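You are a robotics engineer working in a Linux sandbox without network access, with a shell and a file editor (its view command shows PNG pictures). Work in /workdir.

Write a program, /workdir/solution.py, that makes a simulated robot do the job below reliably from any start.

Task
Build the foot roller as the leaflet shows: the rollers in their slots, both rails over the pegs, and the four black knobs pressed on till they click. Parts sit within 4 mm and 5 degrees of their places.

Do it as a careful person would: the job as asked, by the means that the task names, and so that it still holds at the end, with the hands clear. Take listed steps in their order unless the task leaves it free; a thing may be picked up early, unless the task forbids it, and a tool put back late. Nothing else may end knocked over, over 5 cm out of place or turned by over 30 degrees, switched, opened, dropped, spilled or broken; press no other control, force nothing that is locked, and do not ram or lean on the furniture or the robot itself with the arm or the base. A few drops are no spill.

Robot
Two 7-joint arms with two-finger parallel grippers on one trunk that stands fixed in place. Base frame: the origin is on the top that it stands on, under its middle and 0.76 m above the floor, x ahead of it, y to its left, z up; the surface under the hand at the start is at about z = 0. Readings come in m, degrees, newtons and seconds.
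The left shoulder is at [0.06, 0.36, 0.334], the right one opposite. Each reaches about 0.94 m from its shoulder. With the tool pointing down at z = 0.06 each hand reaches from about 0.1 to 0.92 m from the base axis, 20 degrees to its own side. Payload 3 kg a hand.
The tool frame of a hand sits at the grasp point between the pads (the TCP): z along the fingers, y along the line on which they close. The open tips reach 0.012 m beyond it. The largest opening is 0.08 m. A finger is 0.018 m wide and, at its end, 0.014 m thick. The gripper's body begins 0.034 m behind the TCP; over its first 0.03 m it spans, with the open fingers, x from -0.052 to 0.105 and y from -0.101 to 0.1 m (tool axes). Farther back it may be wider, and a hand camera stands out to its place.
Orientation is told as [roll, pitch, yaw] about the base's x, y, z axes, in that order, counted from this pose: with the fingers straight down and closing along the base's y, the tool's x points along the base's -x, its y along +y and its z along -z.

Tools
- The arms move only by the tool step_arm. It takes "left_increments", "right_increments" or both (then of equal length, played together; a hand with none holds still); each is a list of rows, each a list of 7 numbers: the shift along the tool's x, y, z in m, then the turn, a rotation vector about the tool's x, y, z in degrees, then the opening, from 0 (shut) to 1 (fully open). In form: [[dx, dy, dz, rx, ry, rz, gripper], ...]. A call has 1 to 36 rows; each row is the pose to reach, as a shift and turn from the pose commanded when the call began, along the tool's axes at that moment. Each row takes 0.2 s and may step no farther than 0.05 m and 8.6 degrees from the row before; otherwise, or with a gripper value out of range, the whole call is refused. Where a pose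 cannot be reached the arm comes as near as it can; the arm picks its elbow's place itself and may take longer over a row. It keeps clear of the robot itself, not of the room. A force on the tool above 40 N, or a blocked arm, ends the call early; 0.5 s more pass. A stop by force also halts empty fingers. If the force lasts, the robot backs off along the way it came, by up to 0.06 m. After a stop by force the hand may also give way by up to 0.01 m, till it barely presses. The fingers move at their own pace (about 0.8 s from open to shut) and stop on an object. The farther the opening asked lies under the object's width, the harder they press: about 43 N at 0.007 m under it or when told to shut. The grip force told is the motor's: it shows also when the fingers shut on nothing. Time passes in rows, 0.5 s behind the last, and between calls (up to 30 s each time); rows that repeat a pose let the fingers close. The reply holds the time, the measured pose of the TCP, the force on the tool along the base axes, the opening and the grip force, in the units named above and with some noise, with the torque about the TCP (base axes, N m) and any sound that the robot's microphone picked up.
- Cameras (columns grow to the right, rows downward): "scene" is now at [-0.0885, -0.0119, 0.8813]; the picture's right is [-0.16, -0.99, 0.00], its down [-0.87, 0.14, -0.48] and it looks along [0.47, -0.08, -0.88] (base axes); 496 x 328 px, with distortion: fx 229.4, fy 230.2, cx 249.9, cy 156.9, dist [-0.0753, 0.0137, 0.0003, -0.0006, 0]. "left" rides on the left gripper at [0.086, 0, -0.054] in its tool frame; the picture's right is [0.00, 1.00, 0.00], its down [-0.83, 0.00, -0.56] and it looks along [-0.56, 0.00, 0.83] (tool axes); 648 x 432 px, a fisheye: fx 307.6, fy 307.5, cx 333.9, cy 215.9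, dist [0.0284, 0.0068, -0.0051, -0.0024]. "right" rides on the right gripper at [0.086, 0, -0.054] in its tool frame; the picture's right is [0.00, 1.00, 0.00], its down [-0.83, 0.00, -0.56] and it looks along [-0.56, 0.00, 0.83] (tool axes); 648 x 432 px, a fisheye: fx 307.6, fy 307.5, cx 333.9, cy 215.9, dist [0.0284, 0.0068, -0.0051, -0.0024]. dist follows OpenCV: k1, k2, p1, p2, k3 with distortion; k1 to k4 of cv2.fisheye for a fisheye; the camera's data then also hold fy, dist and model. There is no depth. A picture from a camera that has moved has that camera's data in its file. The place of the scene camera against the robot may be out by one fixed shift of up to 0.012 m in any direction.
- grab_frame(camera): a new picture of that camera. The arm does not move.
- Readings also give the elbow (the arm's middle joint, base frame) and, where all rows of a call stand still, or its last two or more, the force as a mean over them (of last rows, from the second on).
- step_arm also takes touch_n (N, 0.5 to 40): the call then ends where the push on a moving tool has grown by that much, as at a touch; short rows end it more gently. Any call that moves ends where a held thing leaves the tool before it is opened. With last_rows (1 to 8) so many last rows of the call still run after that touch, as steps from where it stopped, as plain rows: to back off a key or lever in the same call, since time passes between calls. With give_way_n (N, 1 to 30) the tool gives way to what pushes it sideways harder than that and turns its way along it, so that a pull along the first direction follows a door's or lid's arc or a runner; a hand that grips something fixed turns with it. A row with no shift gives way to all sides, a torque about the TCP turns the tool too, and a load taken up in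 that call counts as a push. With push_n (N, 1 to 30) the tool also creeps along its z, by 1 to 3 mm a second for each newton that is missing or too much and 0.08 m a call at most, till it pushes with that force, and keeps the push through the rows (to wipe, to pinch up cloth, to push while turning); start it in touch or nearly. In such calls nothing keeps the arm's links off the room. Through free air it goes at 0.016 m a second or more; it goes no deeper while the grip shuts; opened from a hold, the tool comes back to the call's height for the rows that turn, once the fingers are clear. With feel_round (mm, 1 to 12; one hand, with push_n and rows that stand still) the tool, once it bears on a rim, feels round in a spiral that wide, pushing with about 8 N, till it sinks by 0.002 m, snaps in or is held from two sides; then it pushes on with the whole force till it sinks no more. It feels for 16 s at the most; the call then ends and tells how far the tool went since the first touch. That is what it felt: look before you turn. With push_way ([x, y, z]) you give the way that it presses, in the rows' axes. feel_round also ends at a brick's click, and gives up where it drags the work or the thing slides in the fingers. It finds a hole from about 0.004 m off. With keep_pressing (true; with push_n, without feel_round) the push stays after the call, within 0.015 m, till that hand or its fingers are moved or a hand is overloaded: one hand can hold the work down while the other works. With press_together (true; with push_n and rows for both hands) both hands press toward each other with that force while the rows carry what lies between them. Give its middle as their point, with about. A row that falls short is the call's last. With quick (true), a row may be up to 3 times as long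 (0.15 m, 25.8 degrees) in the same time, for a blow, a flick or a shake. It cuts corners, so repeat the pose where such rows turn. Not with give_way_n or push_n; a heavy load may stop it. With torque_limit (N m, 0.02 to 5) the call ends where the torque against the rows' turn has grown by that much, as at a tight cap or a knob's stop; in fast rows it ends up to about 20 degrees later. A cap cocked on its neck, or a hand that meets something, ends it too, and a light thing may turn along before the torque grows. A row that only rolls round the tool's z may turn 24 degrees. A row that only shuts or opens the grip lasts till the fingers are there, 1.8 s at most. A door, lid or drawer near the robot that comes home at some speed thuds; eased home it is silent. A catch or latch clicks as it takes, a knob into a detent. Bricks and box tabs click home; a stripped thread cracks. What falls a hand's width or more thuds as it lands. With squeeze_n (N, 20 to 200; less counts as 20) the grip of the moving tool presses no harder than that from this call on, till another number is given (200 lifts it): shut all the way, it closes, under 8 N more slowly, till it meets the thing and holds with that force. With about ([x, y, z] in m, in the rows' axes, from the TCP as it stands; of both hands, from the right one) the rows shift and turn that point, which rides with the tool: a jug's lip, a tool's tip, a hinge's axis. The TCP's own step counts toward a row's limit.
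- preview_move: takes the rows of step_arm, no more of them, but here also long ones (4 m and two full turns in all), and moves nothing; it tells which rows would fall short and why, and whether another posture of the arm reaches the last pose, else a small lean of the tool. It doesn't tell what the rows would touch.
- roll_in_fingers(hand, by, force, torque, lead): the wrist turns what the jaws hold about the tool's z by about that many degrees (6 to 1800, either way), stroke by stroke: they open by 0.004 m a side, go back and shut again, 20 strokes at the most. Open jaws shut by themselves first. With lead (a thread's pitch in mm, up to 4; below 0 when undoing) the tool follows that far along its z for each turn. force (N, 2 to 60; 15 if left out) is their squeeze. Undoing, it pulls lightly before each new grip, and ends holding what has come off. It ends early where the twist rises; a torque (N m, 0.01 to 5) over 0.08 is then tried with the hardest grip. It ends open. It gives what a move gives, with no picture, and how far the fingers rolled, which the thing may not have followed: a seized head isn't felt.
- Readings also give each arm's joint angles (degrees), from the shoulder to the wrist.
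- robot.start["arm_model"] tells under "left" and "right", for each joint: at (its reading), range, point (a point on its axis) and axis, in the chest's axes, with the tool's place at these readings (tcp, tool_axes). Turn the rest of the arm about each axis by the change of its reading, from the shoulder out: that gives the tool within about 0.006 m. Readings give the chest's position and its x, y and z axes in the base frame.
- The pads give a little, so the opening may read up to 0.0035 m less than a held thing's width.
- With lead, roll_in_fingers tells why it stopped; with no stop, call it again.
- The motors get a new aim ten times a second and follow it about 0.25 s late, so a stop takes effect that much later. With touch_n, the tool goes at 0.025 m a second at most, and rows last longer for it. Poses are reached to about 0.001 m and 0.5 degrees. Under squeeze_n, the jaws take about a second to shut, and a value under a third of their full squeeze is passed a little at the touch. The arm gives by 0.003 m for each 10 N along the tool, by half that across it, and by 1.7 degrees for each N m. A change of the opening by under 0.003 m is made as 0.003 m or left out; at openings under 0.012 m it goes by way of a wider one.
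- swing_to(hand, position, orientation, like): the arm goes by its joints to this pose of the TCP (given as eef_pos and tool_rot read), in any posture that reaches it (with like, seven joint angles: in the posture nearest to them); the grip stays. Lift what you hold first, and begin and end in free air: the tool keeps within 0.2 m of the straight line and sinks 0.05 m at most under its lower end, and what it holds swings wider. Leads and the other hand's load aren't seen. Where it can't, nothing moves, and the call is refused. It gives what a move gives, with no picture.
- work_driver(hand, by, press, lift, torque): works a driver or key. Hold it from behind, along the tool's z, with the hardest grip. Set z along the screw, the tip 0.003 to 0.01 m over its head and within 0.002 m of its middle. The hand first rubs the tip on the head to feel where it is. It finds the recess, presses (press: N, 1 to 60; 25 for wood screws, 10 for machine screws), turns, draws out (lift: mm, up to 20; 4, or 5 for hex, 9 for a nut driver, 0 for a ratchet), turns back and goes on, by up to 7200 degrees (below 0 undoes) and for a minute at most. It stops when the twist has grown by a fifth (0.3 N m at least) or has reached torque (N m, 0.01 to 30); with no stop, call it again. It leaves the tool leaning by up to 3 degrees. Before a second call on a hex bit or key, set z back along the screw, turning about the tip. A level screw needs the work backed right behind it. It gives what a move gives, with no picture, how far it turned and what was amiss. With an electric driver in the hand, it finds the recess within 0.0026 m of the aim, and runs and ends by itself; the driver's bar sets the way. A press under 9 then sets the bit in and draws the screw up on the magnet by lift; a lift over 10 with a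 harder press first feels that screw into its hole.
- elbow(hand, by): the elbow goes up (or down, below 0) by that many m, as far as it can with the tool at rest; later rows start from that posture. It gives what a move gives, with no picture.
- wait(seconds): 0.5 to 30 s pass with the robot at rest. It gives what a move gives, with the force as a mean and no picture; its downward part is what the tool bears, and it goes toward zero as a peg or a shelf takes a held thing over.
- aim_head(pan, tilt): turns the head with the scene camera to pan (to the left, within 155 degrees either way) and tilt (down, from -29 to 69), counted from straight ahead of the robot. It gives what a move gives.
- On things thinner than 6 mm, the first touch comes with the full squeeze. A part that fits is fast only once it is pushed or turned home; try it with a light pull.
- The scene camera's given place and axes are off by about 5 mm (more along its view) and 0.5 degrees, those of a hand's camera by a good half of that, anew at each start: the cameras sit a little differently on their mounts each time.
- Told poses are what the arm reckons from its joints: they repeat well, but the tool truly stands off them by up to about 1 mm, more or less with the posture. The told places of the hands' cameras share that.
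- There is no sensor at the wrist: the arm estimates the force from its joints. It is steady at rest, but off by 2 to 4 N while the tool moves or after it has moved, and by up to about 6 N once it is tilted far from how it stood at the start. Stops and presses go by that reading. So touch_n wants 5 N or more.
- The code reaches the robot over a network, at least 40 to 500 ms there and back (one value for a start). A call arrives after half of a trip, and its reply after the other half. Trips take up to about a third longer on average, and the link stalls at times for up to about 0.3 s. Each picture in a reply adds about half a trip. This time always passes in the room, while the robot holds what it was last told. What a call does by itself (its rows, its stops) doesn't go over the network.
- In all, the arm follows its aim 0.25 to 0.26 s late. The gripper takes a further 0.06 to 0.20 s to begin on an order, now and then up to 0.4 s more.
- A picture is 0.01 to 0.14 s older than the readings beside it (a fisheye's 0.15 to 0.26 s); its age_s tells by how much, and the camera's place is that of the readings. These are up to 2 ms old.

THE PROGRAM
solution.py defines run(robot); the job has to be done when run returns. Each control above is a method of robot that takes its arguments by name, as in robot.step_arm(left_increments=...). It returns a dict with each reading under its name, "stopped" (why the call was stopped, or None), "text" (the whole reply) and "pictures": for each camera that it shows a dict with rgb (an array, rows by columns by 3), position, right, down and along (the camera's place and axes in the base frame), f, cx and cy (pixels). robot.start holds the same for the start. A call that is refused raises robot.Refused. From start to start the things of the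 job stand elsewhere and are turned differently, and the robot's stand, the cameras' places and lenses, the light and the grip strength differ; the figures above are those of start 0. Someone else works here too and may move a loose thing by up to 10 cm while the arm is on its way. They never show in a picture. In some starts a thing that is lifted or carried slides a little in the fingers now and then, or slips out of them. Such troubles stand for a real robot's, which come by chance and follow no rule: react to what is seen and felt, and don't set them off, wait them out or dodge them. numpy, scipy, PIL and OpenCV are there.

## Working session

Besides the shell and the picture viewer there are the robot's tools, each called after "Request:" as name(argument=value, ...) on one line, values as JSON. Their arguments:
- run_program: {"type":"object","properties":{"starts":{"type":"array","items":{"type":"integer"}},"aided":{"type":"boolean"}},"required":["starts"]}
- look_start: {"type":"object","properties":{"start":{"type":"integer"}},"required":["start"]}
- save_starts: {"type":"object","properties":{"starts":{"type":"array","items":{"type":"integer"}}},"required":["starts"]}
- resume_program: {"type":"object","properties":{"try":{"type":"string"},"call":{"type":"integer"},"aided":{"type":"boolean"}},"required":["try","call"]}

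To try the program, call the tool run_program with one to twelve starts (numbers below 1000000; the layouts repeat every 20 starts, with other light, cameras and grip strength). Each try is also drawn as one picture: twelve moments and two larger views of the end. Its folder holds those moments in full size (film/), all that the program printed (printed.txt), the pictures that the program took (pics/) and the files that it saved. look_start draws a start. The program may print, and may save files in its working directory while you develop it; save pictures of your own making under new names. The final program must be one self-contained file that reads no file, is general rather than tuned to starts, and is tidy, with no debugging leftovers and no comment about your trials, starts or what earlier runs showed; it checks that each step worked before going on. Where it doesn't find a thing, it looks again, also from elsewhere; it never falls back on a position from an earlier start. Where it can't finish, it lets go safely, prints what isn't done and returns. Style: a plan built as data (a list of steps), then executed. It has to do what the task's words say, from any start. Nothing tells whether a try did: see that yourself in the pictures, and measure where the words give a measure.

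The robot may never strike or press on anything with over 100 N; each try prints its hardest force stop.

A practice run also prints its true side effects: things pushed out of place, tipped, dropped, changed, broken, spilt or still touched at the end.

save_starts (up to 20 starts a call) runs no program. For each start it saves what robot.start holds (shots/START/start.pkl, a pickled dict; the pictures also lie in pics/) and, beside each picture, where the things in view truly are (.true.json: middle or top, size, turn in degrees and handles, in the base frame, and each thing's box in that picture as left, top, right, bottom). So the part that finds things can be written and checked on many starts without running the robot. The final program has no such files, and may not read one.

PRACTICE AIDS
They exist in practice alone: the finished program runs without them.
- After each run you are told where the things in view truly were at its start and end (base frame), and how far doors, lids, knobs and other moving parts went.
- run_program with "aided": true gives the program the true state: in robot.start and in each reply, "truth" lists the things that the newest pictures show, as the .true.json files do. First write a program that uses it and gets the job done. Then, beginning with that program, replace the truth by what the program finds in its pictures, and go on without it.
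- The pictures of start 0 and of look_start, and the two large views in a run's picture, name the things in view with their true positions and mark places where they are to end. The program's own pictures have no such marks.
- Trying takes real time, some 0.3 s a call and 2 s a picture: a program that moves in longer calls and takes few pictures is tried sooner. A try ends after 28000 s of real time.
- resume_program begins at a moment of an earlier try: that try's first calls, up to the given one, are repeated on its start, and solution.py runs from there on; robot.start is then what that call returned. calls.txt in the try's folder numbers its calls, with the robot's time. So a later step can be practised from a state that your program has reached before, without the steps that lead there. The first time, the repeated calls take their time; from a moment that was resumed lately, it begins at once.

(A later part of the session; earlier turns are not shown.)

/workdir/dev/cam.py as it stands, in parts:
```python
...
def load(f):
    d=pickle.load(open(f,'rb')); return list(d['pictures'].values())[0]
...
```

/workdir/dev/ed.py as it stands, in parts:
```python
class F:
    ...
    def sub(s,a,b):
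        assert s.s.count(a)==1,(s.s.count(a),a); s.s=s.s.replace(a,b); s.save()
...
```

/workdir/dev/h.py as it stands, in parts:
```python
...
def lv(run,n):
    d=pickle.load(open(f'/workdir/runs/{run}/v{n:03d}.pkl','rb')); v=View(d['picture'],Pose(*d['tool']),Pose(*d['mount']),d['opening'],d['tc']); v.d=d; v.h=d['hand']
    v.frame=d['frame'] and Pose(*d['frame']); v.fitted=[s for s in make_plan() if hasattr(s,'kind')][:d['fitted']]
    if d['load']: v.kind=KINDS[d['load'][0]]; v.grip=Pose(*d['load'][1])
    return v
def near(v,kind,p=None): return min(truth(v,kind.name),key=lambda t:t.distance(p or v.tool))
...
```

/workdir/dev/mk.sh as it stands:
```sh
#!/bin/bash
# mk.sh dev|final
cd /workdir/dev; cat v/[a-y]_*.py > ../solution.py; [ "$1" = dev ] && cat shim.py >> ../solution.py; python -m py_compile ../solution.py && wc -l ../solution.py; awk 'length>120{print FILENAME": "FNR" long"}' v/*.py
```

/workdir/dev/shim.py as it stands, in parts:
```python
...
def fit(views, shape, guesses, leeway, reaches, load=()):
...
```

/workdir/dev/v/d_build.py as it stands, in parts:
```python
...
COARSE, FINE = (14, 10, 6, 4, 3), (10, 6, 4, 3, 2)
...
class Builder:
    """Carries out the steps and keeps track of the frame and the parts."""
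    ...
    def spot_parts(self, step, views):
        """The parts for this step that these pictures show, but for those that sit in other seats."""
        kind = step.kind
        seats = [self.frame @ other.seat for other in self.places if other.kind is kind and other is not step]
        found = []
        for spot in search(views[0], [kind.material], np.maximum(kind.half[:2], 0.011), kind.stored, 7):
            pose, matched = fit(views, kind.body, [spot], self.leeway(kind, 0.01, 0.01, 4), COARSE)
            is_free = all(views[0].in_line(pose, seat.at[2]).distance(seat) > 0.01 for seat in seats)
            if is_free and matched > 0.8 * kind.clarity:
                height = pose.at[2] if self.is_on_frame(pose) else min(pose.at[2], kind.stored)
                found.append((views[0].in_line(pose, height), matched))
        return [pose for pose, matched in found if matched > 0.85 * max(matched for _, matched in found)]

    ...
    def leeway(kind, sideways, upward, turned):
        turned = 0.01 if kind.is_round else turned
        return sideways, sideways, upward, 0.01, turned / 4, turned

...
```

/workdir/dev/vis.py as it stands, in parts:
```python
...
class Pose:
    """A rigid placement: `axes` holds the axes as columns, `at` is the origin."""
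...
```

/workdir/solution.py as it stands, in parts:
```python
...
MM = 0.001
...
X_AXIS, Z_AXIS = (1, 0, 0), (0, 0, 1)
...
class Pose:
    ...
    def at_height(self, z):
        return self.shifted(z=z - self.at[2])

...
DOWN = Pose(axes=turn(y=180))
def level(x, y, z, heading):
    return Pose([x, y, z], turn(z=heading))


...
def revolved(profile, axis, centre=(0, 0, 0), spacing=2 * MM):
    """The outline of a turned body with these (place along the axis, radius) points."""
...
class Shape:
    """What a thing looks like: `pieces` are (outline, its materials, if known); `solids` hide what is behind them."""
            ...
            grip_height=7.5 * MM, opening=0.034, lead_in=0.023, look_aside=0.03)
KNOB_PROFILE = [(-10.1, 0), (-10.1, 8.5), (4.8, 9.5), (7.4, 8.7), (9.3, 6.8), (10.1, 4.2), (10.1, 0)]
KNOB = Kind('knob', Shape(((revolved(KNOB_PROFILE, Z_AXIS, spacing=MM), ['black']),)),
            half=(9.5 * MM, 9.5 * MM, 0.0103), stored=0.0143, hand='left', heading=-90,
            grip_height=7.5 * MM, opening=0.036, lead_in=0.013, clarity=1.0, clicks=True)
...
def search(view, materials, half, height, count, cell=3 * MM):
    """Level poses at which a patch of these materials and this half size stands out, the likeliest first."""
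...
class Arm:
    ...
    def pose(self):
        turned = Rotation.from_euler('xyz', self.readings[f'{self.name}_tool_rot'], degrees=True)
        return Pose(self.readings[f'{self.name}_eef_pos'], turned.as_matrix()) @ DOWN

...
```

```bash
cd /workdir; ls; ls shots | head -40; ls shots/0 shots/0/pics; python - <<'E'
import json,glob
f=sorted(glob.glob('shots/0/pics/*scene*.true.json'))[0]
d=json.load(open(f))
print(json.dumps(d)[:2500])
E
cat dev/h.py; cat dev/t37.py
```

```text
__pycache__
dev
pics
runs
shots
solution.py
start0
0
1
10
11
12
13
14
15
16
17
18
19
2
3
4
5
6
7
8
9
shots/0:
pics
start.pkl

shots/0/pics:
000_left.json
000_left.png
000_left.true.json
000_right.json
000_right.png
000_right.true.json
000_scene.json
000_scene.png
000_scene.true.json
{"time_s": 0.0, "things": [{"name": "foot roller frame", "centre": [0.322, -0.035, 0.034], "size": [0.162, 0.276, 0.067], "yaw": -94.0, "tilt": 0, "foot_top_z": [0.0, 0.067], "box": [218, 137, 264, 205]}, {"name": "ribbed roller", "centre": [0.316, 0.194, 0.021], "size": [0.028, 0.028, 0.158], "yaw": -4.0, "tilt": 90, "foot_top_z": [0.004, 0.038], "box": [165, 175, 203, 184]}, {"name": "knobbly roller", "centre": [0.223, 0.201, 0.021], "size": [0.028, 0.028, 0.158], "yaw": -4.0, "tilt": 90, "foot_top_z": [0.004, 0.038], "box": [162, 197, 203, 206]}, {"name": "beaded roller", "centre": [0.27, 0.197, 0.021], "size": [0.028, 0.028, 0.158], "yaw": -4.0, "tilt": 90, "foot_top_z": [0.004, 0.038], "box": [163, 186, 203, 195]}, {"name": "beaded roller", "centre": [0.41, 0.187, 0.021], "size": [0.028, 0.028, 0.158], "yaw": -4.0, "tilt": 90, "foot_top_z": [0.004, 0.038], "box": [167, 154, 204, 163]}, {"name": "knobbly roller", "centre": [0.459, 0.183, 0.021], "size": [0.028, 0.028, 0.158], "yaw": 176.0, "tilt": 90, "foot_top_z":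 [0.004, 0.038], "box": [168, 145, 204, 152]}, {"name": "ribbed roller", "centre": [0.365, 0.19, 0.021], "size": [0.028, 0.028, 0.158], "yaw": 176.0, "tilt": 90, "foot_top_z": [0.004, 0.038], "box": [166, 163, 204, 173]}, {"name": "keeper rail", "centre": [0.338, -0.197, 0.021], "size": [0.018, 0.276, 0.01], "yaw": -93.0, "tilt": 0, "foot_top_z": [0.016, 0.026], "box": [270, 133, 286, 191]}, {"name": "keeper rail", "centre": [0.335, -0.251, 0.021], "size": [0.018, 0.276, 0.01], "yaw": -93.0, "tilt": 0, "foot_top_z": [0.016, 0.026], "box": [282, 131, 299, 191]}, {"name": "press knob", "centre": [0.242, -0.309, 0.014], "size": [0.019, 0.019, 0.02], "yaw": -93.0, "tilt": 0, "foot_top_z": [0.004, 0.025]}, {"name": "press knob", "centre": [0.302, -0.313, 0.014], "size": [0.019, 0.019, 0.02], "yaw": -93.0, "tilt": 0, "foot_top_z": [0.004, 0.025]}, {"name": "press knob", "centre": [0.361, -0.316, 0.014], "size": [0.019, 0.019, 0.02], "yaw": -93.0, "tilt": 0, "foot_top_z": [0.004, 0.025]}, {"name": "press knob", "centre": [0.421, -0.319, 0.014], "size": [0.019, 0.019, 0.02], "yaw": -93.0, "tilt": 0, "foot_top_z": [0.004, 0.025]}, {"name": "table box left latch", "centre": [0.287, -0.427, 0.119], "handles": [[0.287, -0.428, 0.111]], "moves": "turns", "axis": [-1.0, -0.02, 0.0], "pivot": [0.287, -0.434, 0.138], "now": 148.0, "shut_open": [0.0, 150.0], "box": [334, 138, 350, 161]}, {"name": "foot roller leaflet", "centre": [0.657, -0.065, 0.133], "size"
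import sys,pickle,glob,os,time,json
import numpy as np,cv2
np.set_printoptions(precision=1,suppress=True,linewidth=200)
exec(''.join(open(f).read() for f in sorted(glob.glob('/workdir/dev/v/[a-y]_*.py'))))
M0=Pose([0.086,0,-0.054],Rotation.from_matrix(np.array([[0,1,0],[-0.8268,0,-0.5625],[-0.5625,0,0.8268]]).T).as_matrix())
def tp(d,h): return Pose(d[h+'_eef_pos'],Rotation.from_euler('xyz',d[h+'_tool_rot'],degrees=True).as_matrix()@np.diag([-1.,1,-1]))
def gv(run,name,mount=None,tc=None):
    d=pickle.load(open(f'/workdir/runs/{run}/{name}.pkl','rb')); h=list(d['pictures'])[0]
    v=View(d['pictures'][h],tp(d,h),mount or M0,d[h+'_opening'],tc); v.d=d; v.h=h; return v
def truth(v,name):
    T=v.d['truth']; T=T['things'] if isinstance(T,dict) else T
    name={'rail':'keeper rail','knob':'press knob','frame':'foot roller frame'}.get(name,name)
    return [level(*t['centre'][:2],0 if 'frame' in name else t['centre'][2],wrap(t['yaw']+90,180)) for t in T if t['name']==name]
def overlay(v,items,s=2,crop=None):
    im=cv2.resize(np.clip(v.lens['rgb']*1.4,0,255).astype(np.uint8),None,fx=s,fy=s,interpolation=cv2.INTER_CUBIC); allp=[]
    for shape,pose,load in items:
        for P,px,n,mat in trace(v,shape,pose,v.mount,load):
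            if not len(P): continue
            off,w=v.edges(px,n,3,mat); allp.append(px)
            for p,nn,o,ww in zip(px,n,off,w):
                a=tuple(int(round(x*16)) for x in (p+0.5)*s-0.5); b=tuple(int(round(x*16)) for x in (p+nn*o+0.5)*s-0.5)
                if ww>0.2: cv2.line(im,a,b,(255,255,0),1,cv2.LINE_AA,4)
                cv2.circle(im,a,14,(0,255,255) if ww>0.2 else (255,0,255),-1,cv2.LINE_AA,4)
    im=im[::-1,::-1]
    if crop: x,y,w,h=[int(c*s) for c in crop]; im=im[y:y+h,x:x+w]
    return np.ascontiguousarray(im)
def sheet(ims,cols,f='/workdir/pics/m.png'):
    ims=list(ims)
    while len(ims)%cols: ims.append(ims[0]*0)
    cv2.imwrite(f,np.vstack([np.hstack(ims[i:i+cols]) for i in range(0,len(ims),cols)])[...,::-1])
KINDS={k.name:k for k in (BEADED,KNOBBLY,RIBBED,RAIL,KNOB)}
def lv(run,n):
    d=pickle.load(open(f'/workdir/runs/{run}/v{n:03d}.pkl','rb')); v=View(d['picture'],Pose(*d['tool']),Pose(*d['mount']),d['opening'],d['tc']); v.d=d; v.h=d['hand']
    v.frame=d['frame'] and Pose(*d['frame']); v.fitted=[s for s in make_plan() if hasattr(s,'kind')][:d['fitted']]
    if d['load']: v.kind=KINDS[d['load'][0]]; v.grip=Pose(*d['load'][1])
    return v
def near(v,kind,p=None): return min(truth(v,kind.name),key=lambda t:t.distance(p or v.tool))
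def rel(a,b):
    d=a.inverse()@b; return np.r_[d.at*1000,Rotation.from_matrix(d.axes).as_rotvec(degrees=True)]
import glob,re,sys,numpy as np
np.set_printoptions(precision=1,suppress=True,linewidth=200)
# all feel_round events: sideways travel, heading of the tool, knob error before
for pat in sys.argv[1:]:
  for f in sorted(glob.glob(f'../runs/{pat}/log.txt')):
    L=open(f).read().split('\n'); out=[]
    for i,l in enumerate(L):
        if 'STEP the knob at' in l: t0=None
        if l.startswith('   grip'): g=l.split()
        if 'measure_grip knob' in l: e=re.search(r'err \[(.*?)\]',l); e=e and np.array(e.group(1).split(),float)[:2]
        if "'touch_n': 6" in l:
            n=L[i+1]; s=f'{g[1][0]}{g[4]}{g[6]}:e{e}'
            if 'feel_round' in n:
                off=np.array(re.search(r'off \[(.*?)\]',n).group(1).split(),float); dt=float(n.split()[0][1:])-float(l.split()[0][1:]); s+=f'F{off[:2]}{dt:.0f}s'
            out.append(s.replace('  ',' ').replace('[ ','['))
    print(f.split('/')[2][9:],' '.join(out))
```

```bash
cd /workdir; python - <<'E'
import json,glob,cv2,numpy as np
ims=[]
for s in range(20):
    best=None
    for cam in ('scene','left','right'):
        d=json.load(open(f'shots/{s}/pics/000_{cam}.true.json'))
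        for t in d['things']:
            if 'leaflet' in t['name'] and 'box' in t:
                b=t['box']; a=(b[2]-b[0])*(b[3]-b[1])
                if cam=='scene': best=(a,cam,b,t)
    if best is None: print(s,'none'); ims.append(np.zeros((240,320,3),np.uint8)); continue
    a,cam,b,t=best
    im=cv2.imread(f'shots/{s}/pics/000_{cam}.png')
    print(s,cam,b,t['centre'],t.get('size'))
    c=im[max(0,b[1]-2):b[3]+2,max(0,b[0]-2):b[2]+2]
    c=cv2.resize(c,(320,240),interpolation=cv2.INTER_CUBIC); cv2.putText(c,str(s),(5,20),0,0.7,(0,0,255),2); ims.append(c)
cv2.imwrite('pics/m.png',np.vstack([np.hstack(ims[i:i+5]) for i in range(0,20,5)]))
E
cd dev; python t37.py '019*/*' '019*' 2>/dev/null | head -14
```

```text
0 scene [181, 48, 283, 133] [0.657, -0.065, 0.133] [0.42, 0.193, 0.265]
1 scene [237, 39, 346, 120] [0.714, -0.059, 0.133] [0.42, 0.193, 0.265]
2 scene [219, 27, 339, 120] [0.693, -0.005, 0.133] [0.42, 0.193, 0.265]
3 scene [174, 23, 279, 107] [0.661, -0.084, 0.133] [0.42, 0.193, 0.265]
4 scene [218, 43, 321, 120] [0.718, -0.099, 0.133] [0.42, 0.193, 0.265]
5 scene [148, 19, 269, 118] [0.638, 0.007, 0.133] [0.42, 0.193, 0.265]
6 scene [143, 3, 276, 101] [0.598, -0.086, 0.133] [0.42, 0.193, 0.265]
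7 scene [172, 20, 294, 113] [0.596, -0.07, 0.133] [0.42, 0.193, 0.265]
8 scene [222, 20, 349, 107] [0.652, -0.071, 0.133] [0.42, 0.193, 0.265]
9 scene [241, 39, 348, 114] [0.656, -0.04, 0.133] [0.42, 0.193, 0.265]
10 scene [240, 52, 348, 127] [0.62, -0.055, 0.133] [0.42, 0.193, 0.265]
11 scene [146, 26, 269, 130] [0.694, -0.08, 0.133] [0.42, 0.193, 0.265]
12 none
13 scene [195, 21, 316, 117] [0.649, -0.019, 0.133] [0.42, 0.193, 0.265]
14 scene [146, 4, 285, 114] [0.592, -0.06, 0.133] [0.42, 0.193, 0.265]
15 scene [202, 37, 318, 116] [0.683, -0.072, 0.133] [0.42, 0.193, 0.265]
16 scene [208, -6, 337, 93] [0.665, -0.153, 0.133] [0.42, 0.193, 0.265]
17 scene [137, 11, 265, 119] [0.677, -0.062, 0.133] [0.42, 0.193, 0.265]
18 scene [150, 37, 264, 125] [0.665, 0.015, 0.133] [0.42, 0.193, 0.265]
19 scene [179, 51, 280, 122] [0.689, 0.01, 0.133] [0.42, 0.193, 0.265]
120 l8h180:e[0. 0.1] l0h180:e[1. -0.5]F[-4.  0.9]8s l0h-0:e[-0.5 -0.1] l0h-0:e[0.1 -0.5]F[-0.3 -1. ]7s
121 l0h180:e[0. -0.4]F[-1.8 1.4]7s l0h180:e[1. 0.3] l0h-0:e[-1.8 0.2]F[-0.7 -0.4]7s r0h-0:e[-0.6 1. ]
122 l0h180:e[1.4 0.5]F[-4.3 1. ]9s l0h180:e[0.3 1. ]F[-3.2 2.4]7s l0h-0:e[-2.1 0. ]F[-2.1 -0.6]6s r0h-0:e[-1.3 -0.6]
123 l8h180:e[0.9 0.3]F[-1.6 -0.7]7s l0h180:e[1. 0.2]F[-0.3 0.4]6s l0h-0:e[-0.5 0.6]F[-0.9 0.4]5s l0h-0:e[-1.3 -0.2]F[-1. 1.]4s
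124 l0h180:e[0.8 0.2] r0h180:e[0.8 -0.1]F[0.9 -1.4]6s r0h-0:e[-0.4 -0.4] r0h-0:e[-1. -0.1]
125 l8h180:e[0.5 -0.1] l0h180:e[0.3 0.6] l0h-0:e[-1.6 -0.3]F[-0.7 0.1]3s l0h-0:e[-0.7 0.1]F[0.3 -0.5]6s
126 l14h180:e[0.3 -0.3]F[0.4 0.1]3s l0h180:e[1. 0.7]F[0.2 0.7]3s l0h-0:e[0.3 0. ] l0h-0:e[-0.3 -0. ]F[-0.9 -0.8]7s
127 l8h180:e[0.5 -0.2]F[-1.6 0.1]7s l0h180:e[1.7 0. ]F[1.4 0.7]4s l0h-0:e[0. 0.5] l0h-0:e[-0.5 0.2]F[0.3 -0.5]7s
128 l8h180:e[-0.3 -0. ] l0h180:e[-0. -0.1] l0h-0:e[0.1 -0.5] l0h-0:e[0. -0.4]F[-0.4 0.3]5s
129 l8h180:e[0.3 0.4] l0h180:e[0.2 -0. ] l0h-0:e[-1. -0.] l0h-0:e[-0.4 0.3]F[-0.8 0.6]4s
130 l0h180:e[0.6 0.7] l0h180:e[0.1 0.1] l0h-0:e[-0. -0.4] l0h-0:e[-0.3 0.1]F[-1.3 2.1]8s
131 l20h180:e[0.2 0.6] l0h180:e[0.6 0.1] r0h-0:e[0.3 -0.2]F[0.3 0. ]3s r0h-0:e[0.1 -0.2]
```

View /workdir/pics/m.png

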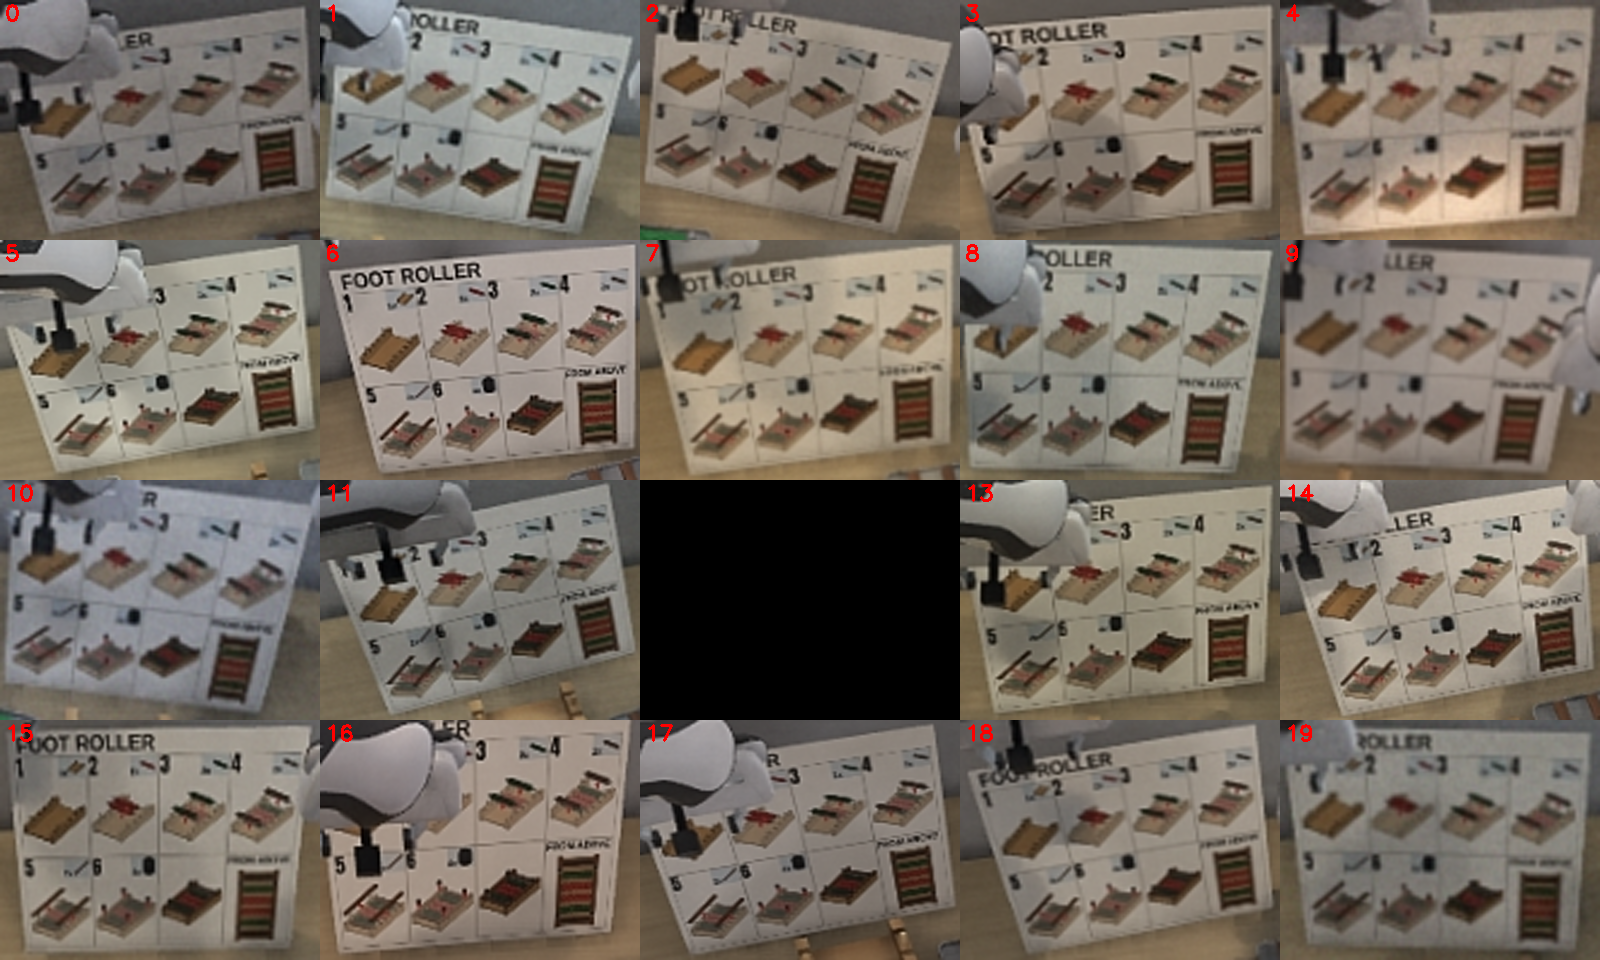

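```bash
cd /workdir/dev; cat shim.py; ls ../runs | tail -15; grep -n -A22 "STEP the knob at" ../runs/019*122*/log.txt | cut -c1-230 | head -60
```

```text
# ================= development only
import pickle as _pk, time as _tm
np.set_printoptions(precision=1, suppress=True, linewidth=200)
_run, _fit, _look, _play = run, fit, Arm.look, Arm.play
_S = {'n': 0, 'truth': None}
_NAMES = {'rail': 'keeper rail', 'knob': 'press knob', 'frame': 'foot roller frame'}
def _name(shape):
    for k in (BEADED, KNOBBLY, RIBBED, RAIL, KNOB):
        if k.shape.pieces[0] is shape.pieces[0]: return k.name
    return 'frame'
def fit(views, shape, guesses, leeway, reaches, load=()):
    p, q = _fit(views, shape, guesses, leeway, reaches, load)
    if p is None: print('   fit none'); return p, q
    import sys
    f = sys._getframe(1); who = f.f_code.co_name
    if who in ('fit_frame', '<listcomp>'): who = f.f_back.f_code.co_name
    n = _name(shape); T = getattr(views[-1], 'truth', None); err = ''
    if T:
        ts = [t for t in T if t['name'] == _NAMES.get(n, n)]
        if ts:
            t = min(ts, key=lambda t: np.linalg.norm(t['centre'] - p.at)); c = np.array(t['centre']) * [1, 1, n != 'frame']
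            err = 'err %s %.1f' % ((p.at - c) * 1000, wrap(p.heading - t['yaw'] - 90, 180) if n != 'knob' else 0)
    g = guesses[0].inverse() @ p
    print('   v%d %s %s q%.2f at %s h%.1f d %s %s %s' % (views[-1].n, who, n, q, p.at * 1000, p.heading, g.at * 1000, Rotation.from_matrix(g.axes).as_rotvec(degrees=True), err))
    return p, q
def _look2(self):
    r = self.robot.grab_frame(camera=self.name); pic = r['pictures'][self.name]
    v = View(pic, self.pose, self.mount, self.opening, self.table_colour); self.table_colour = v.table_colour
    _S['n'] += 1; v.n = _S['n']; T = r.get('truth'); v.truth = T['things'] if isinstance(T, dict) else T
    B = _S['B']; P = lambda p: None if p is None else (p.at, p.axes)
    _pk.dump(dict(picture=pic, tool=P(v.tool), mount=P(v.mount), opening=v.opening, tc=v.table_colour, truth=v.truth, hand=self.name, t=self.readings['t'],
                  frame=P(B.frame), fitted=len(B.fitted), load=B.load and (B.load.kind.name, P(B.load.grip))), open('v%03d.pkl' % v.n, 'wb'))
    return v
Arm.look = _look2
def _play2(self, poses, **limits):
    r = _play(self, poses, **limits); h = self.name
    extra = [l for l in r['text'].split('\n') if l and not l.startswith(('t:', 'left_', 'right_', 'chest', 'head', 'stops so', 'stopped in')) and 'joints allow' not in l]
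    if (limits and limits.get('touch_n') != 10) or r['stopped'] or extra or self.pose.distance(poses[-1]) > 0.0015 or len(poses) == 4 and poses[0] is poses[3]:
        print('   t%.0f %s %s at %s off %s F %s op %.1f %s %s' % (r['t'], h[0], limits or '', self.pose.at * 1000, (self.pose.at - poses[-1].at) * 1000, r[h + '_wrist_force'], self.opening * 1000, (r['stopped'] or '')[:60], ' | '.join(extra)[:300]))
    return r
Arm.play = _play2
_init, _cg = Builder.__init__, Builder.grips
def _wrap(cls):
    do = cls.do
    def do2(self, b):
        print('STEP', self, 't', b.arms['left'].readings['t']); return do(self, b)
    cls.do = do2
for _c in (Calibrate, Place, Inspect): _wrap(_c)
def _init2(self, robot, plan):
    _init(self, robot, plan); _S['B'] = self
def _lw(fn):
    def g(self, seat):
        ok = fn(self, seat); print('   lower' if ok else 'lower', ok, self.load.kind.name, self.offset_from(seat) * 1000); return ok
    return g
Builder.lay_in, Builder.press_on = _lw(Builder.lay_in), _lw(Builder.press_on)
def _cg2(self, step, part):
    for p, g, s in _cg(self, step, part):
        print('   grip', self.arm.name, 'h%.0f' % p.heading, 'lean %.0f' % g.angle(DOWN), 'seat h%.0f' % s.heading, 'shift %.0f' % (g.at[0] * 1000), self.arm.readings[self.arm.name + '_joint angles']); yield p, g, s
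Builder.__init__, Builder.grips = _init2, _cg2
def run(robot):
    import sys
    out, sys.stdout = sys.stdout, open('log.txt', 'w', buffering=1)
    try: _run(robot)
    finally:
        sys.stdout = out
        L = open('log.txt').read().split('\n')
        print('\n'.join(l[:200] for l in L if l and not l.startswith(('   ', 'STEP'))), '\nend t', _S['B'].arms['left'].readings['t'], 'views', _S['n'])
018_start83
018_start85
018_start88
019_start120
019_start121
019_start122
019_start123
019_start124
019_start125
019_start126
019_start127
019_start128
019_start129
019_start130
019_start131
132:STEP the knob at -88, -72 mm on the frame t 340.9
133-   v54 spot_frame frame q0.90 at [356.  -28.6   0.6] h8.0 d [ 5.9 -1.3  0.6] [0.  0.1 0.8] err [-0.   0.4  0.6] -0.0
134-   v54 spot_parts knob q1.00 at [ 423.  -315.4   10.1] h0.0 d [ 7.  -5.4 -4.2] [-0. -0.  0.] err [ 1.  -1.4 -3.9] 0.0
135-   v54 spot_parts knob q1.00 at [ 483.  -310.9   10.3] h-0.0 d [ 7.  -3.9 -4. ] [-0. -0. -0.] err [ 2.  -0.9 -3.7] 0.0
136-   v54 spot_parts knob q1.00 at [ 363.  -319.8    9.7] h-0.0 d [ 7.  -6.8 -4.6] [-0. -0. -0.] err [ 1.  -1.8 -4.3] 0.0
137-   v54 spot_parts knob q1.00 at [ 302.5 -323.7   10.2] h-0.0 d [ 3.5 -4.7 -4.1] [-0. -0. -0.] err [ 0.5 -1.7 -3.8] 0.0
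138-   v54 spot_parts knob q0.36 at [442.5 408.8  12.4] h0.0 d [ 2.5 -4.2 -1.9] [-0. -0.  0.] err [-38.5 718.8  -1.6] 0.0
139-   v54 spot_parts knob q0.44 at [426.1 406.9  11. ] h0.0 d [10.1 -3.1 -3.3] [0. 0. 0.] err [-54.9 716.9  -3. ] 0.0
140-   v54 spot_parts knob q0.66 at [599.5 374.4   7.7] h-0.0 d [ 0.5  3.4 -6.6] [-0. -0. -0.] err [118.5 684.4  -6.3] 0.0
141-   grip left h-90 lean 0 seat h180 shift 0 [-62.4, 27.2, 128.4, 135.9, -23.5, 64.1, 80.4]
142-   v55 sharpen knob q1.00 at [ 301.9 -322.5   10.9] h-90.0 d [-1.2 -0.7  0.7] [ 0.  0. -0.] err [-0.1 -0.5 -3.1] 0.0
143-   v56 sharpen knob q1.00 at [ 301.7 -320.6   15.6] h-90.0 d [-1.9 -0.2  4.7] [ 0.  0. -0.] err [-0.3  1.4  1.6] 0.0
144-   t361 l  at [ 301.5 -320.5   22.7] off [0.1 0.  0.2] F [0.1, -0.3, 1.0] op 18.4  
145-   v57 measure_grip knob q0.98 at [ 279.4 -111.5  102.5] h-171.8 d [-0.2  0.  -0.2] [0. 0. 0.] err [1.4 0.5 1.5] 0.0
146-   v57 track_frame frame q0.70 at [356.1 -29.    0.4] h7.7 d [ 0.  -0.4  0.4] [ 0.  -0.  -0.3] err [0.1 0.  0.4] -0.3
147-   t372 l {'touch_n': 6} at [ 279.5 -111.8   83.5] off [ 1.  -0.5 18.1] F [-0.6, 0.4, 0.2] op 18.4 stopped in row 5 (left hand): the force on the tool changed  
148-   t381 l {'push_n': 5, 'push_way': [-0.001745328365898186, 0.001745325707611866, 0.9999969538288952], 'feel_round': 3.5} at [ 275.2 -110.8   74.1] off [-4.3  1.  -9.4] F [-0.3, -1.0, 1.2] op 18.2 stopped in row 4 (left hand):
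149-   t384 l {'touch_n': 20} at [ 275.5 -110.9   70.4] off [ 0.3 -0.1  9.2] F [-1.5, 0.7, 1.7] op 18.2 stopped in row 9 (left hand): the force on the tool changed  heard: snap
150-   lower True knob [-2.7  1.5 -1.8]
151-   t385 l  at [ 275.5 -110.9   70.4] off [0. 0. 0.] F [-0.6, -0.1, 0.9] op 36.1  
152:STEP the knob at -88, +72 mm on the frame t 387.0
153-   grip left h-90 lean 0 seat h180 shift 0 [-8.6, 47.8, 74.6, 129.2, -60.9, 54.6, -67.1]
154-   v58 sharpen knob q1.00 at [ 361.5 -319.    10.5] h-90.0 d [-0.9 -1.5  0.8] [ 0.  0. -0.] err [-0.5 -1.  -3.5] 0.0
155-   v59 sharpen knob q1.00 at [ 361.3 -317.2   14.4] h-90.0 d [-1.8 -0.1  3.9] [ 0.  0. -0.] err [-0.7  0.8  0.4] 0.0
156-   t400 l  at [ 361.7 -317.6   22. ] off [0.1 0.1 0. ] F [-1.7, 0.7, 0.3] op 18.4  
157-   v60 measure_grip knob q0.95 at [259.3  30.  103. ] h-172.5 d [-0.1 -0.1  0.2] [-0.  0. -0.] err [0.3 1.  0. ] 0.0
158-   v60 track_frame frame q0.68 at [352.5 -29.3  -0.3] h7.0 d [-3.6  0.2 -0.3] [ 0.1 -0.  -0.6] err [-0.5 -0.3 -0.3] 0.0
159-   t410 l {'touch_n': 6} at [256.1  31.3  83. ] off [-0.2  0.5 18.1] F [-1.1, 1.3, -0.1] op 18.4 stopped in row 4 (left hand): the force on the tool changed  
160-   t417 l {'push_n': 5, 'push_way': [-0.00349065141522361, 0.0017453177327606353, 0.9999923845803573], 'feel_round': 3.5} at [252.9  33.7  73.5] off [-3.2  2.4 -9.5] F [-0.7, -0.5, 1.1] op 18.4 stopped in row 4 (left hand): it
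161-   t419 l {'touch_n': 20} at [253.6  34.1  69.9] off [0.7 0.4 9.2] F [0.2, 0.8, -0.2] op 18.4 stopped in row 8 (left hand): the force on the tool changed  heard: snap
162-   lower True knob [-1.7  3.2 -1.8]
163-   t421 l  at [253.5  34.1  70.8] off [-0.1  0.   0.9] F [0.4, -0.3, -0.1] op 36.3  
164:STEP the knob at +88, -72 mm on the frame t 422.9
165-   grip left h-90 lean 0 seat h-0 shift 0 [-42.2, 41.3, 91.4, 154.9, -63.3, 47.6, -70.4]
166-   v61 sharpen knob q1.00 at [ 421.5 -314.4   10.8] h-90.0 d [-1.  -1.5  0.7] [ 0.  0. -0.] err [-0.5 -0.4 -3.2] 0.0
167-   v62 sharpen knob q1.00 at [ 421.4 -312.4   15.4] h-90.0 d [-1.9 -0.1  4.6] [ 0.  0. -0.] err [-0.6  1.6  1.4] 0.0
168-   t436 l  at [ 421.2 -312.1   23.5] off [0.  0.1 0.1] F [-0.5, -0.5, 1.2] op 18.2  
169-   v63 measure_grip knob q0.89 at [448.7 -90.9 101.4] h6.8 d [-0.2 -0.  -0.3] [-0. -0.  0.] err [-2.3  0.1  0.4] 0.0
170-   v63 track_frame frame q0.76 at [349.  -27.1  -0.1] h7.0 d [-3.1  2.5 -0.1] [-0. -0. -0.] err [-1.  -0.1 -0.1] 0.0
171-   v64 measure_grip knob q0.97 at [444.9 -88.  101.8] h6.8 d [ 0.1 -0.  -0.1] [-0.  0.  0.] err [-2.1  0.   0.8] 0.0
172-   v64 track_frame frame q0.72 at [349.3 -27.2   0.3] h7.0 d [ 0.2 -0.1  0.3] [-0. -0.  0.] err [-0.7 -0.2  0.3] 0.0
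173-   t452 l {'touch_n': 6} at [444.7 -88.   84.5] off [-0.2  0.  18. ] F [-0.5, 0.5, 1.4] op 18.2 stopped in row 5 (left hand): the force on the tool changed  
174-   t458 l {'push_n': 5, 'push_way': [-0.0034906514152236103, 0.0017453177327606357, 0.9999923845803573], 'feel_round': 3.5} at [442.6 -88.6  74.8] off [-2.1 -0.6 -9.7] F [-2.4, 1.1, 1.5] op 18.2 stopped in row 4 (left hand): i
175-   t460 l {'touch_n': 20} at [442.8 -88.8  74.8] off [ 0.2 -0.2 12.5] F [-3.3, 2.2, 3.5] op 18.2 stopped in row 7 (left hand): the force on the tool changed  
176-   t463 l {'touch_n': 30} at [442.6 -88.4  73.6] off [-0.2  0.4 14.3] F [-4.2, 2.4, 3.7] op 18.2 stopped in row 10 (left hand): the force on the tool changed heard: snap
177-   lower True knob [-2.5 -0.2  0.3]
178-   t465 l  at [442.6 -88.4  73.6] off [0. 0. 0.] F [-0.3, -0.1, -0.6] op 36.1  
179:STEP the knob at +88, +72 mm on the frame t 466.6
180-   t472 l  at [450.  420.4 547.9] off [ 0.   0.4 -2.1] F [-0.1, -0.9, -1.1] op 36.1  
181-   grip right h-90 lean 0 seat h-0 shift 0 [2.2, -35.6, 39.9, 140.6, 23.6, 69.8, 28.0]
182-   v65 sharpen knob q1.00 at [ 481.2 -310.4   11.2] h-90.0 d [-0.6 -1.8  0.8] [-0.  0. -0.] err [ 0.2 -0.4 -2.8] 0.0
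183-   v66 sharpen knob q1.00 at [ 481.2 -308.7   14.9] h-90.0 d [-1.7  0.   3.7] [-0.  0. -0.] err [0.2 1.3 0.9] 0.0
184-   t489 r  at [ 480.9 -308.8   22.3] off [ 0.1  0.1 -0.1] F [-1.3, -0.3, 0.5] op 18.4  
185-   v67 measure_grip knob q1.00 at [427.7  54.4 103.6] h6.8 d [0.  0.  0.1] [0. 0. 0.] err [-1.3 -0.6  0.6] 0.0
186-   v67 track_frame frame q0.74 at [348.7 -27.7  -0.2] h6.8 d [-0.6 -0.4 -0.2] [ 0.2  0.1 -0.3] err [-0.3 -0.7 -0.2] -0.2
187-   t502 r {'touch_n': 6} at [428.1  53.6  73.7] off [0.3 0.4 8.6] F [-1.6, 0.3, 1.5] op 18.4 stopped in row 9 (right hand): the force on the tool changed 
188-   t504 r {'touch_n': 20} at [427.8  54.1  69. ] off [-0.3  0.5  8.1] F [-0.1, 0.1, -2.7] op 18.4 stopped in row 10 (right hand): the force on the tool change heard: snap
189-   lower True knob [ 0.   0.2 -2.9]
190-   t506 r  at [428.   54.2  70.2] off [0.2 0.1 1.2] F [-0.7, 0.2, -0.2] op 36.3  
191-STEP inspecting the foot roller t 507.6
```

```bash
cd /workdir/dev; cat > t38.py <<'E'
exec(open('h.py').read())
import re
from dataclasses import replace
data=[]
for f in sorted(glob.glob('../runs/019*/log.txt')):
    run=f.split('/')[2]; L=open(f).read().split('\n'); sh=[]
    for l in L:
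        m=re.match(r'   v(\d+) sharpen knob',l)
        if m: sh.append(int(m.group(1)))
        m=re.match(r'   v(\d+) measure_grip knob',l)
        if m and len(sh)>=2:
            data.append((run,lv(run,sh[-2]),lv(run,sh[-1]),lv(run,int(m.group(1))))); sh=[]
print(len(data))
for dr,dz in ((0,0),(0.1,0),(0.2,0),(0.1,0.2),(0,0.2)):
    prof=[(z+dz*np.sign(z),r and r+dr) for z,r in KNOB_PROFILE]
    shape=Shape(((revolved(prof,Z_AXIS,spacing=MM),['black']),))
    E1,E2,H=[],[],[]
    for run,a,b,c in data:
        try: t=near(b,KNOB); t2=near(c,KNOB)
        except Exception: continue
        t=t.at_height(0.0143)
        p,q=fit([a,b],shape,[t],Builder.leeway(KNOB,4*MM,3*MM,2),COARSE)
        ax=level(0,0,0,b.tool.heading).axes@DOWN.axes
        e=(p.at-t.at)@ax; E1.append(e*1000)
        ax2=level(0,0,0,c.tool.heading).axes@DOWN.axes
        g=Pose(t2.at+ax2@(e*[1,0,1]),level(0,0,0,c.tool.heading).axes)
        p,q=fit([c],shape,[g],(2*MM,0.3*MM,0.5*MM,0.01,0.01,0.01),(16,10,6,4,3))
        E2.append((p.at-t2.at)@ax2*1000); H.append(b.h=='left')
    E1,E2,H=map(np.array,(E1,E2,H))
    np.set_printoptions(precision=2)
    print(dr,dz,len(E1),'pre',E1.mean(0),E1.std(0),'hand',E2.mean(0),E2.std(0),'L',E2[H].mean(0),'R',E2[~H].mean(0))
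E
OMP_NUM_THREADS=1 python t38.py
```

```text
72
0 0 72 pre [ 0.46  0.   -0.26] [0.61 0.88 0.9 ] hand [ 0.44 -0.05 -0.29] [0.63 0.2  0.8 ] L [ 0.6  -0.07 -0.25] R [ 0.24 -0.01 -0.35]
0.1 0 72 pre [ 0.25 -0.   -0.01] [0.57 0.84 0.92] hand [ 0.1  -0.05 -0.06] [0.58 0.2  0.82] L [ 0.08 -0.07  0.1 ] R [ 0.12 -0.01 -0.26]
0.2 0 72 pre [ 0.04 -0.01  0.25] [0.55 0.84 0.97] hand [-0.25 -0.05  0.18] [0.63 0.2  0.86] L [-0.43 -0.07  0.45] R [-0.   -0.01 -0.18]
0.1 0.2 72 pre [ 0.1  -0.    0.22] [0.55 0.84 0.95] hand [-0.35 -0.05  0.26] [0.7  0.2  0.87] L [-0.59 -0.07  0.58] R [-0.02 -0.01 -0.15]
0 0.2 72 pre [ 0.31  0.   -0.03] [0.57 0.88 0.9 ] hand [-0.   -0.05  0.02] [0.63 0.19 0.82] L [-0.08 -0.07  0.22] R [ 0.1  -0.01 -0.24]
```

```bash
cd /workdir/dev; python - <<'E'
exec(open('ed.py').read())
F('v/a_vision.py').sub("[(-10.1, 0), (-10.1, 8.5), (4.8, 9.5), (7.4, 8.7), (9.3, 6.8), (10.1, 4.2), (10.1, 0)]","[(-10.3, 0), (-10.3, 8.5), (5, 9.5), (7.6, 8.7), (9.5, 6.8), (10.3, 4.2), (10.3, 0)]")
F('v/d_build.py').sub("else min(pose.at[2], kind.stored)","else np.clip(pose.at[2], kind.half[2], kind.stored)")
E
cat ed.py; grep -n "10.3\|np.clip(pose" v/*.py; ./mk.sh final; python -m pyflakes ../solution.py 2>&1 | head; python - <<'E'
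import re,collections
s=open('/workdir/solution.py').read()
names=re.findall(r'^\s*(?:def|class) (\w+)',s,re.M)+re.findall(r'\b([A-Z][A-Z_]{2,})\b',s)
c=collections.Counter(re.findall(r'\w+',s))
print([n for n in set(names) if c[n]<2])
print([l for l in s.split('\n') if re.search(r'truth|open\(|pickle|trial|start \d|debug',l)])
E
```

```text
class F:
    def __init__(s,f): s.f='/workdir/dev/'+f; s.s=open(s.f).read()
    def rep(s,a,b,new):
        i=s.s.index(a); j=s.s.index(b,i); s.s=s.s[:i]+new+s.s[j:]; s.save()
    def sub(s,a,b):
        assert s.s.count(a)==1,(s.s.count(a),a); s.s=s.s.replace(a,b); s.save()
    def save(s): open(s.f,'w').write(s.s)
v/a_vision.py:317:KNOB_PROFILE = [(-10.3, 0), (-10.3, 8.5), (5, 9.5), (7.6, 8.7), (9.5, 6.8), (10.3, 4.2), (10.3, 0)]
v/d_build.py:130:                height = pose.at[2] if self.is_on_frame(pose) else np.clip(pose.at[2], kind.half[2], kind.stored)
1041 ../solution.py
python3.13: No module named pyflakes
['run', 'BORDER_REPLICATE', 'INTER_LINEAR', '__matmul__', 'BORDER_CONSTANT']
[]
```

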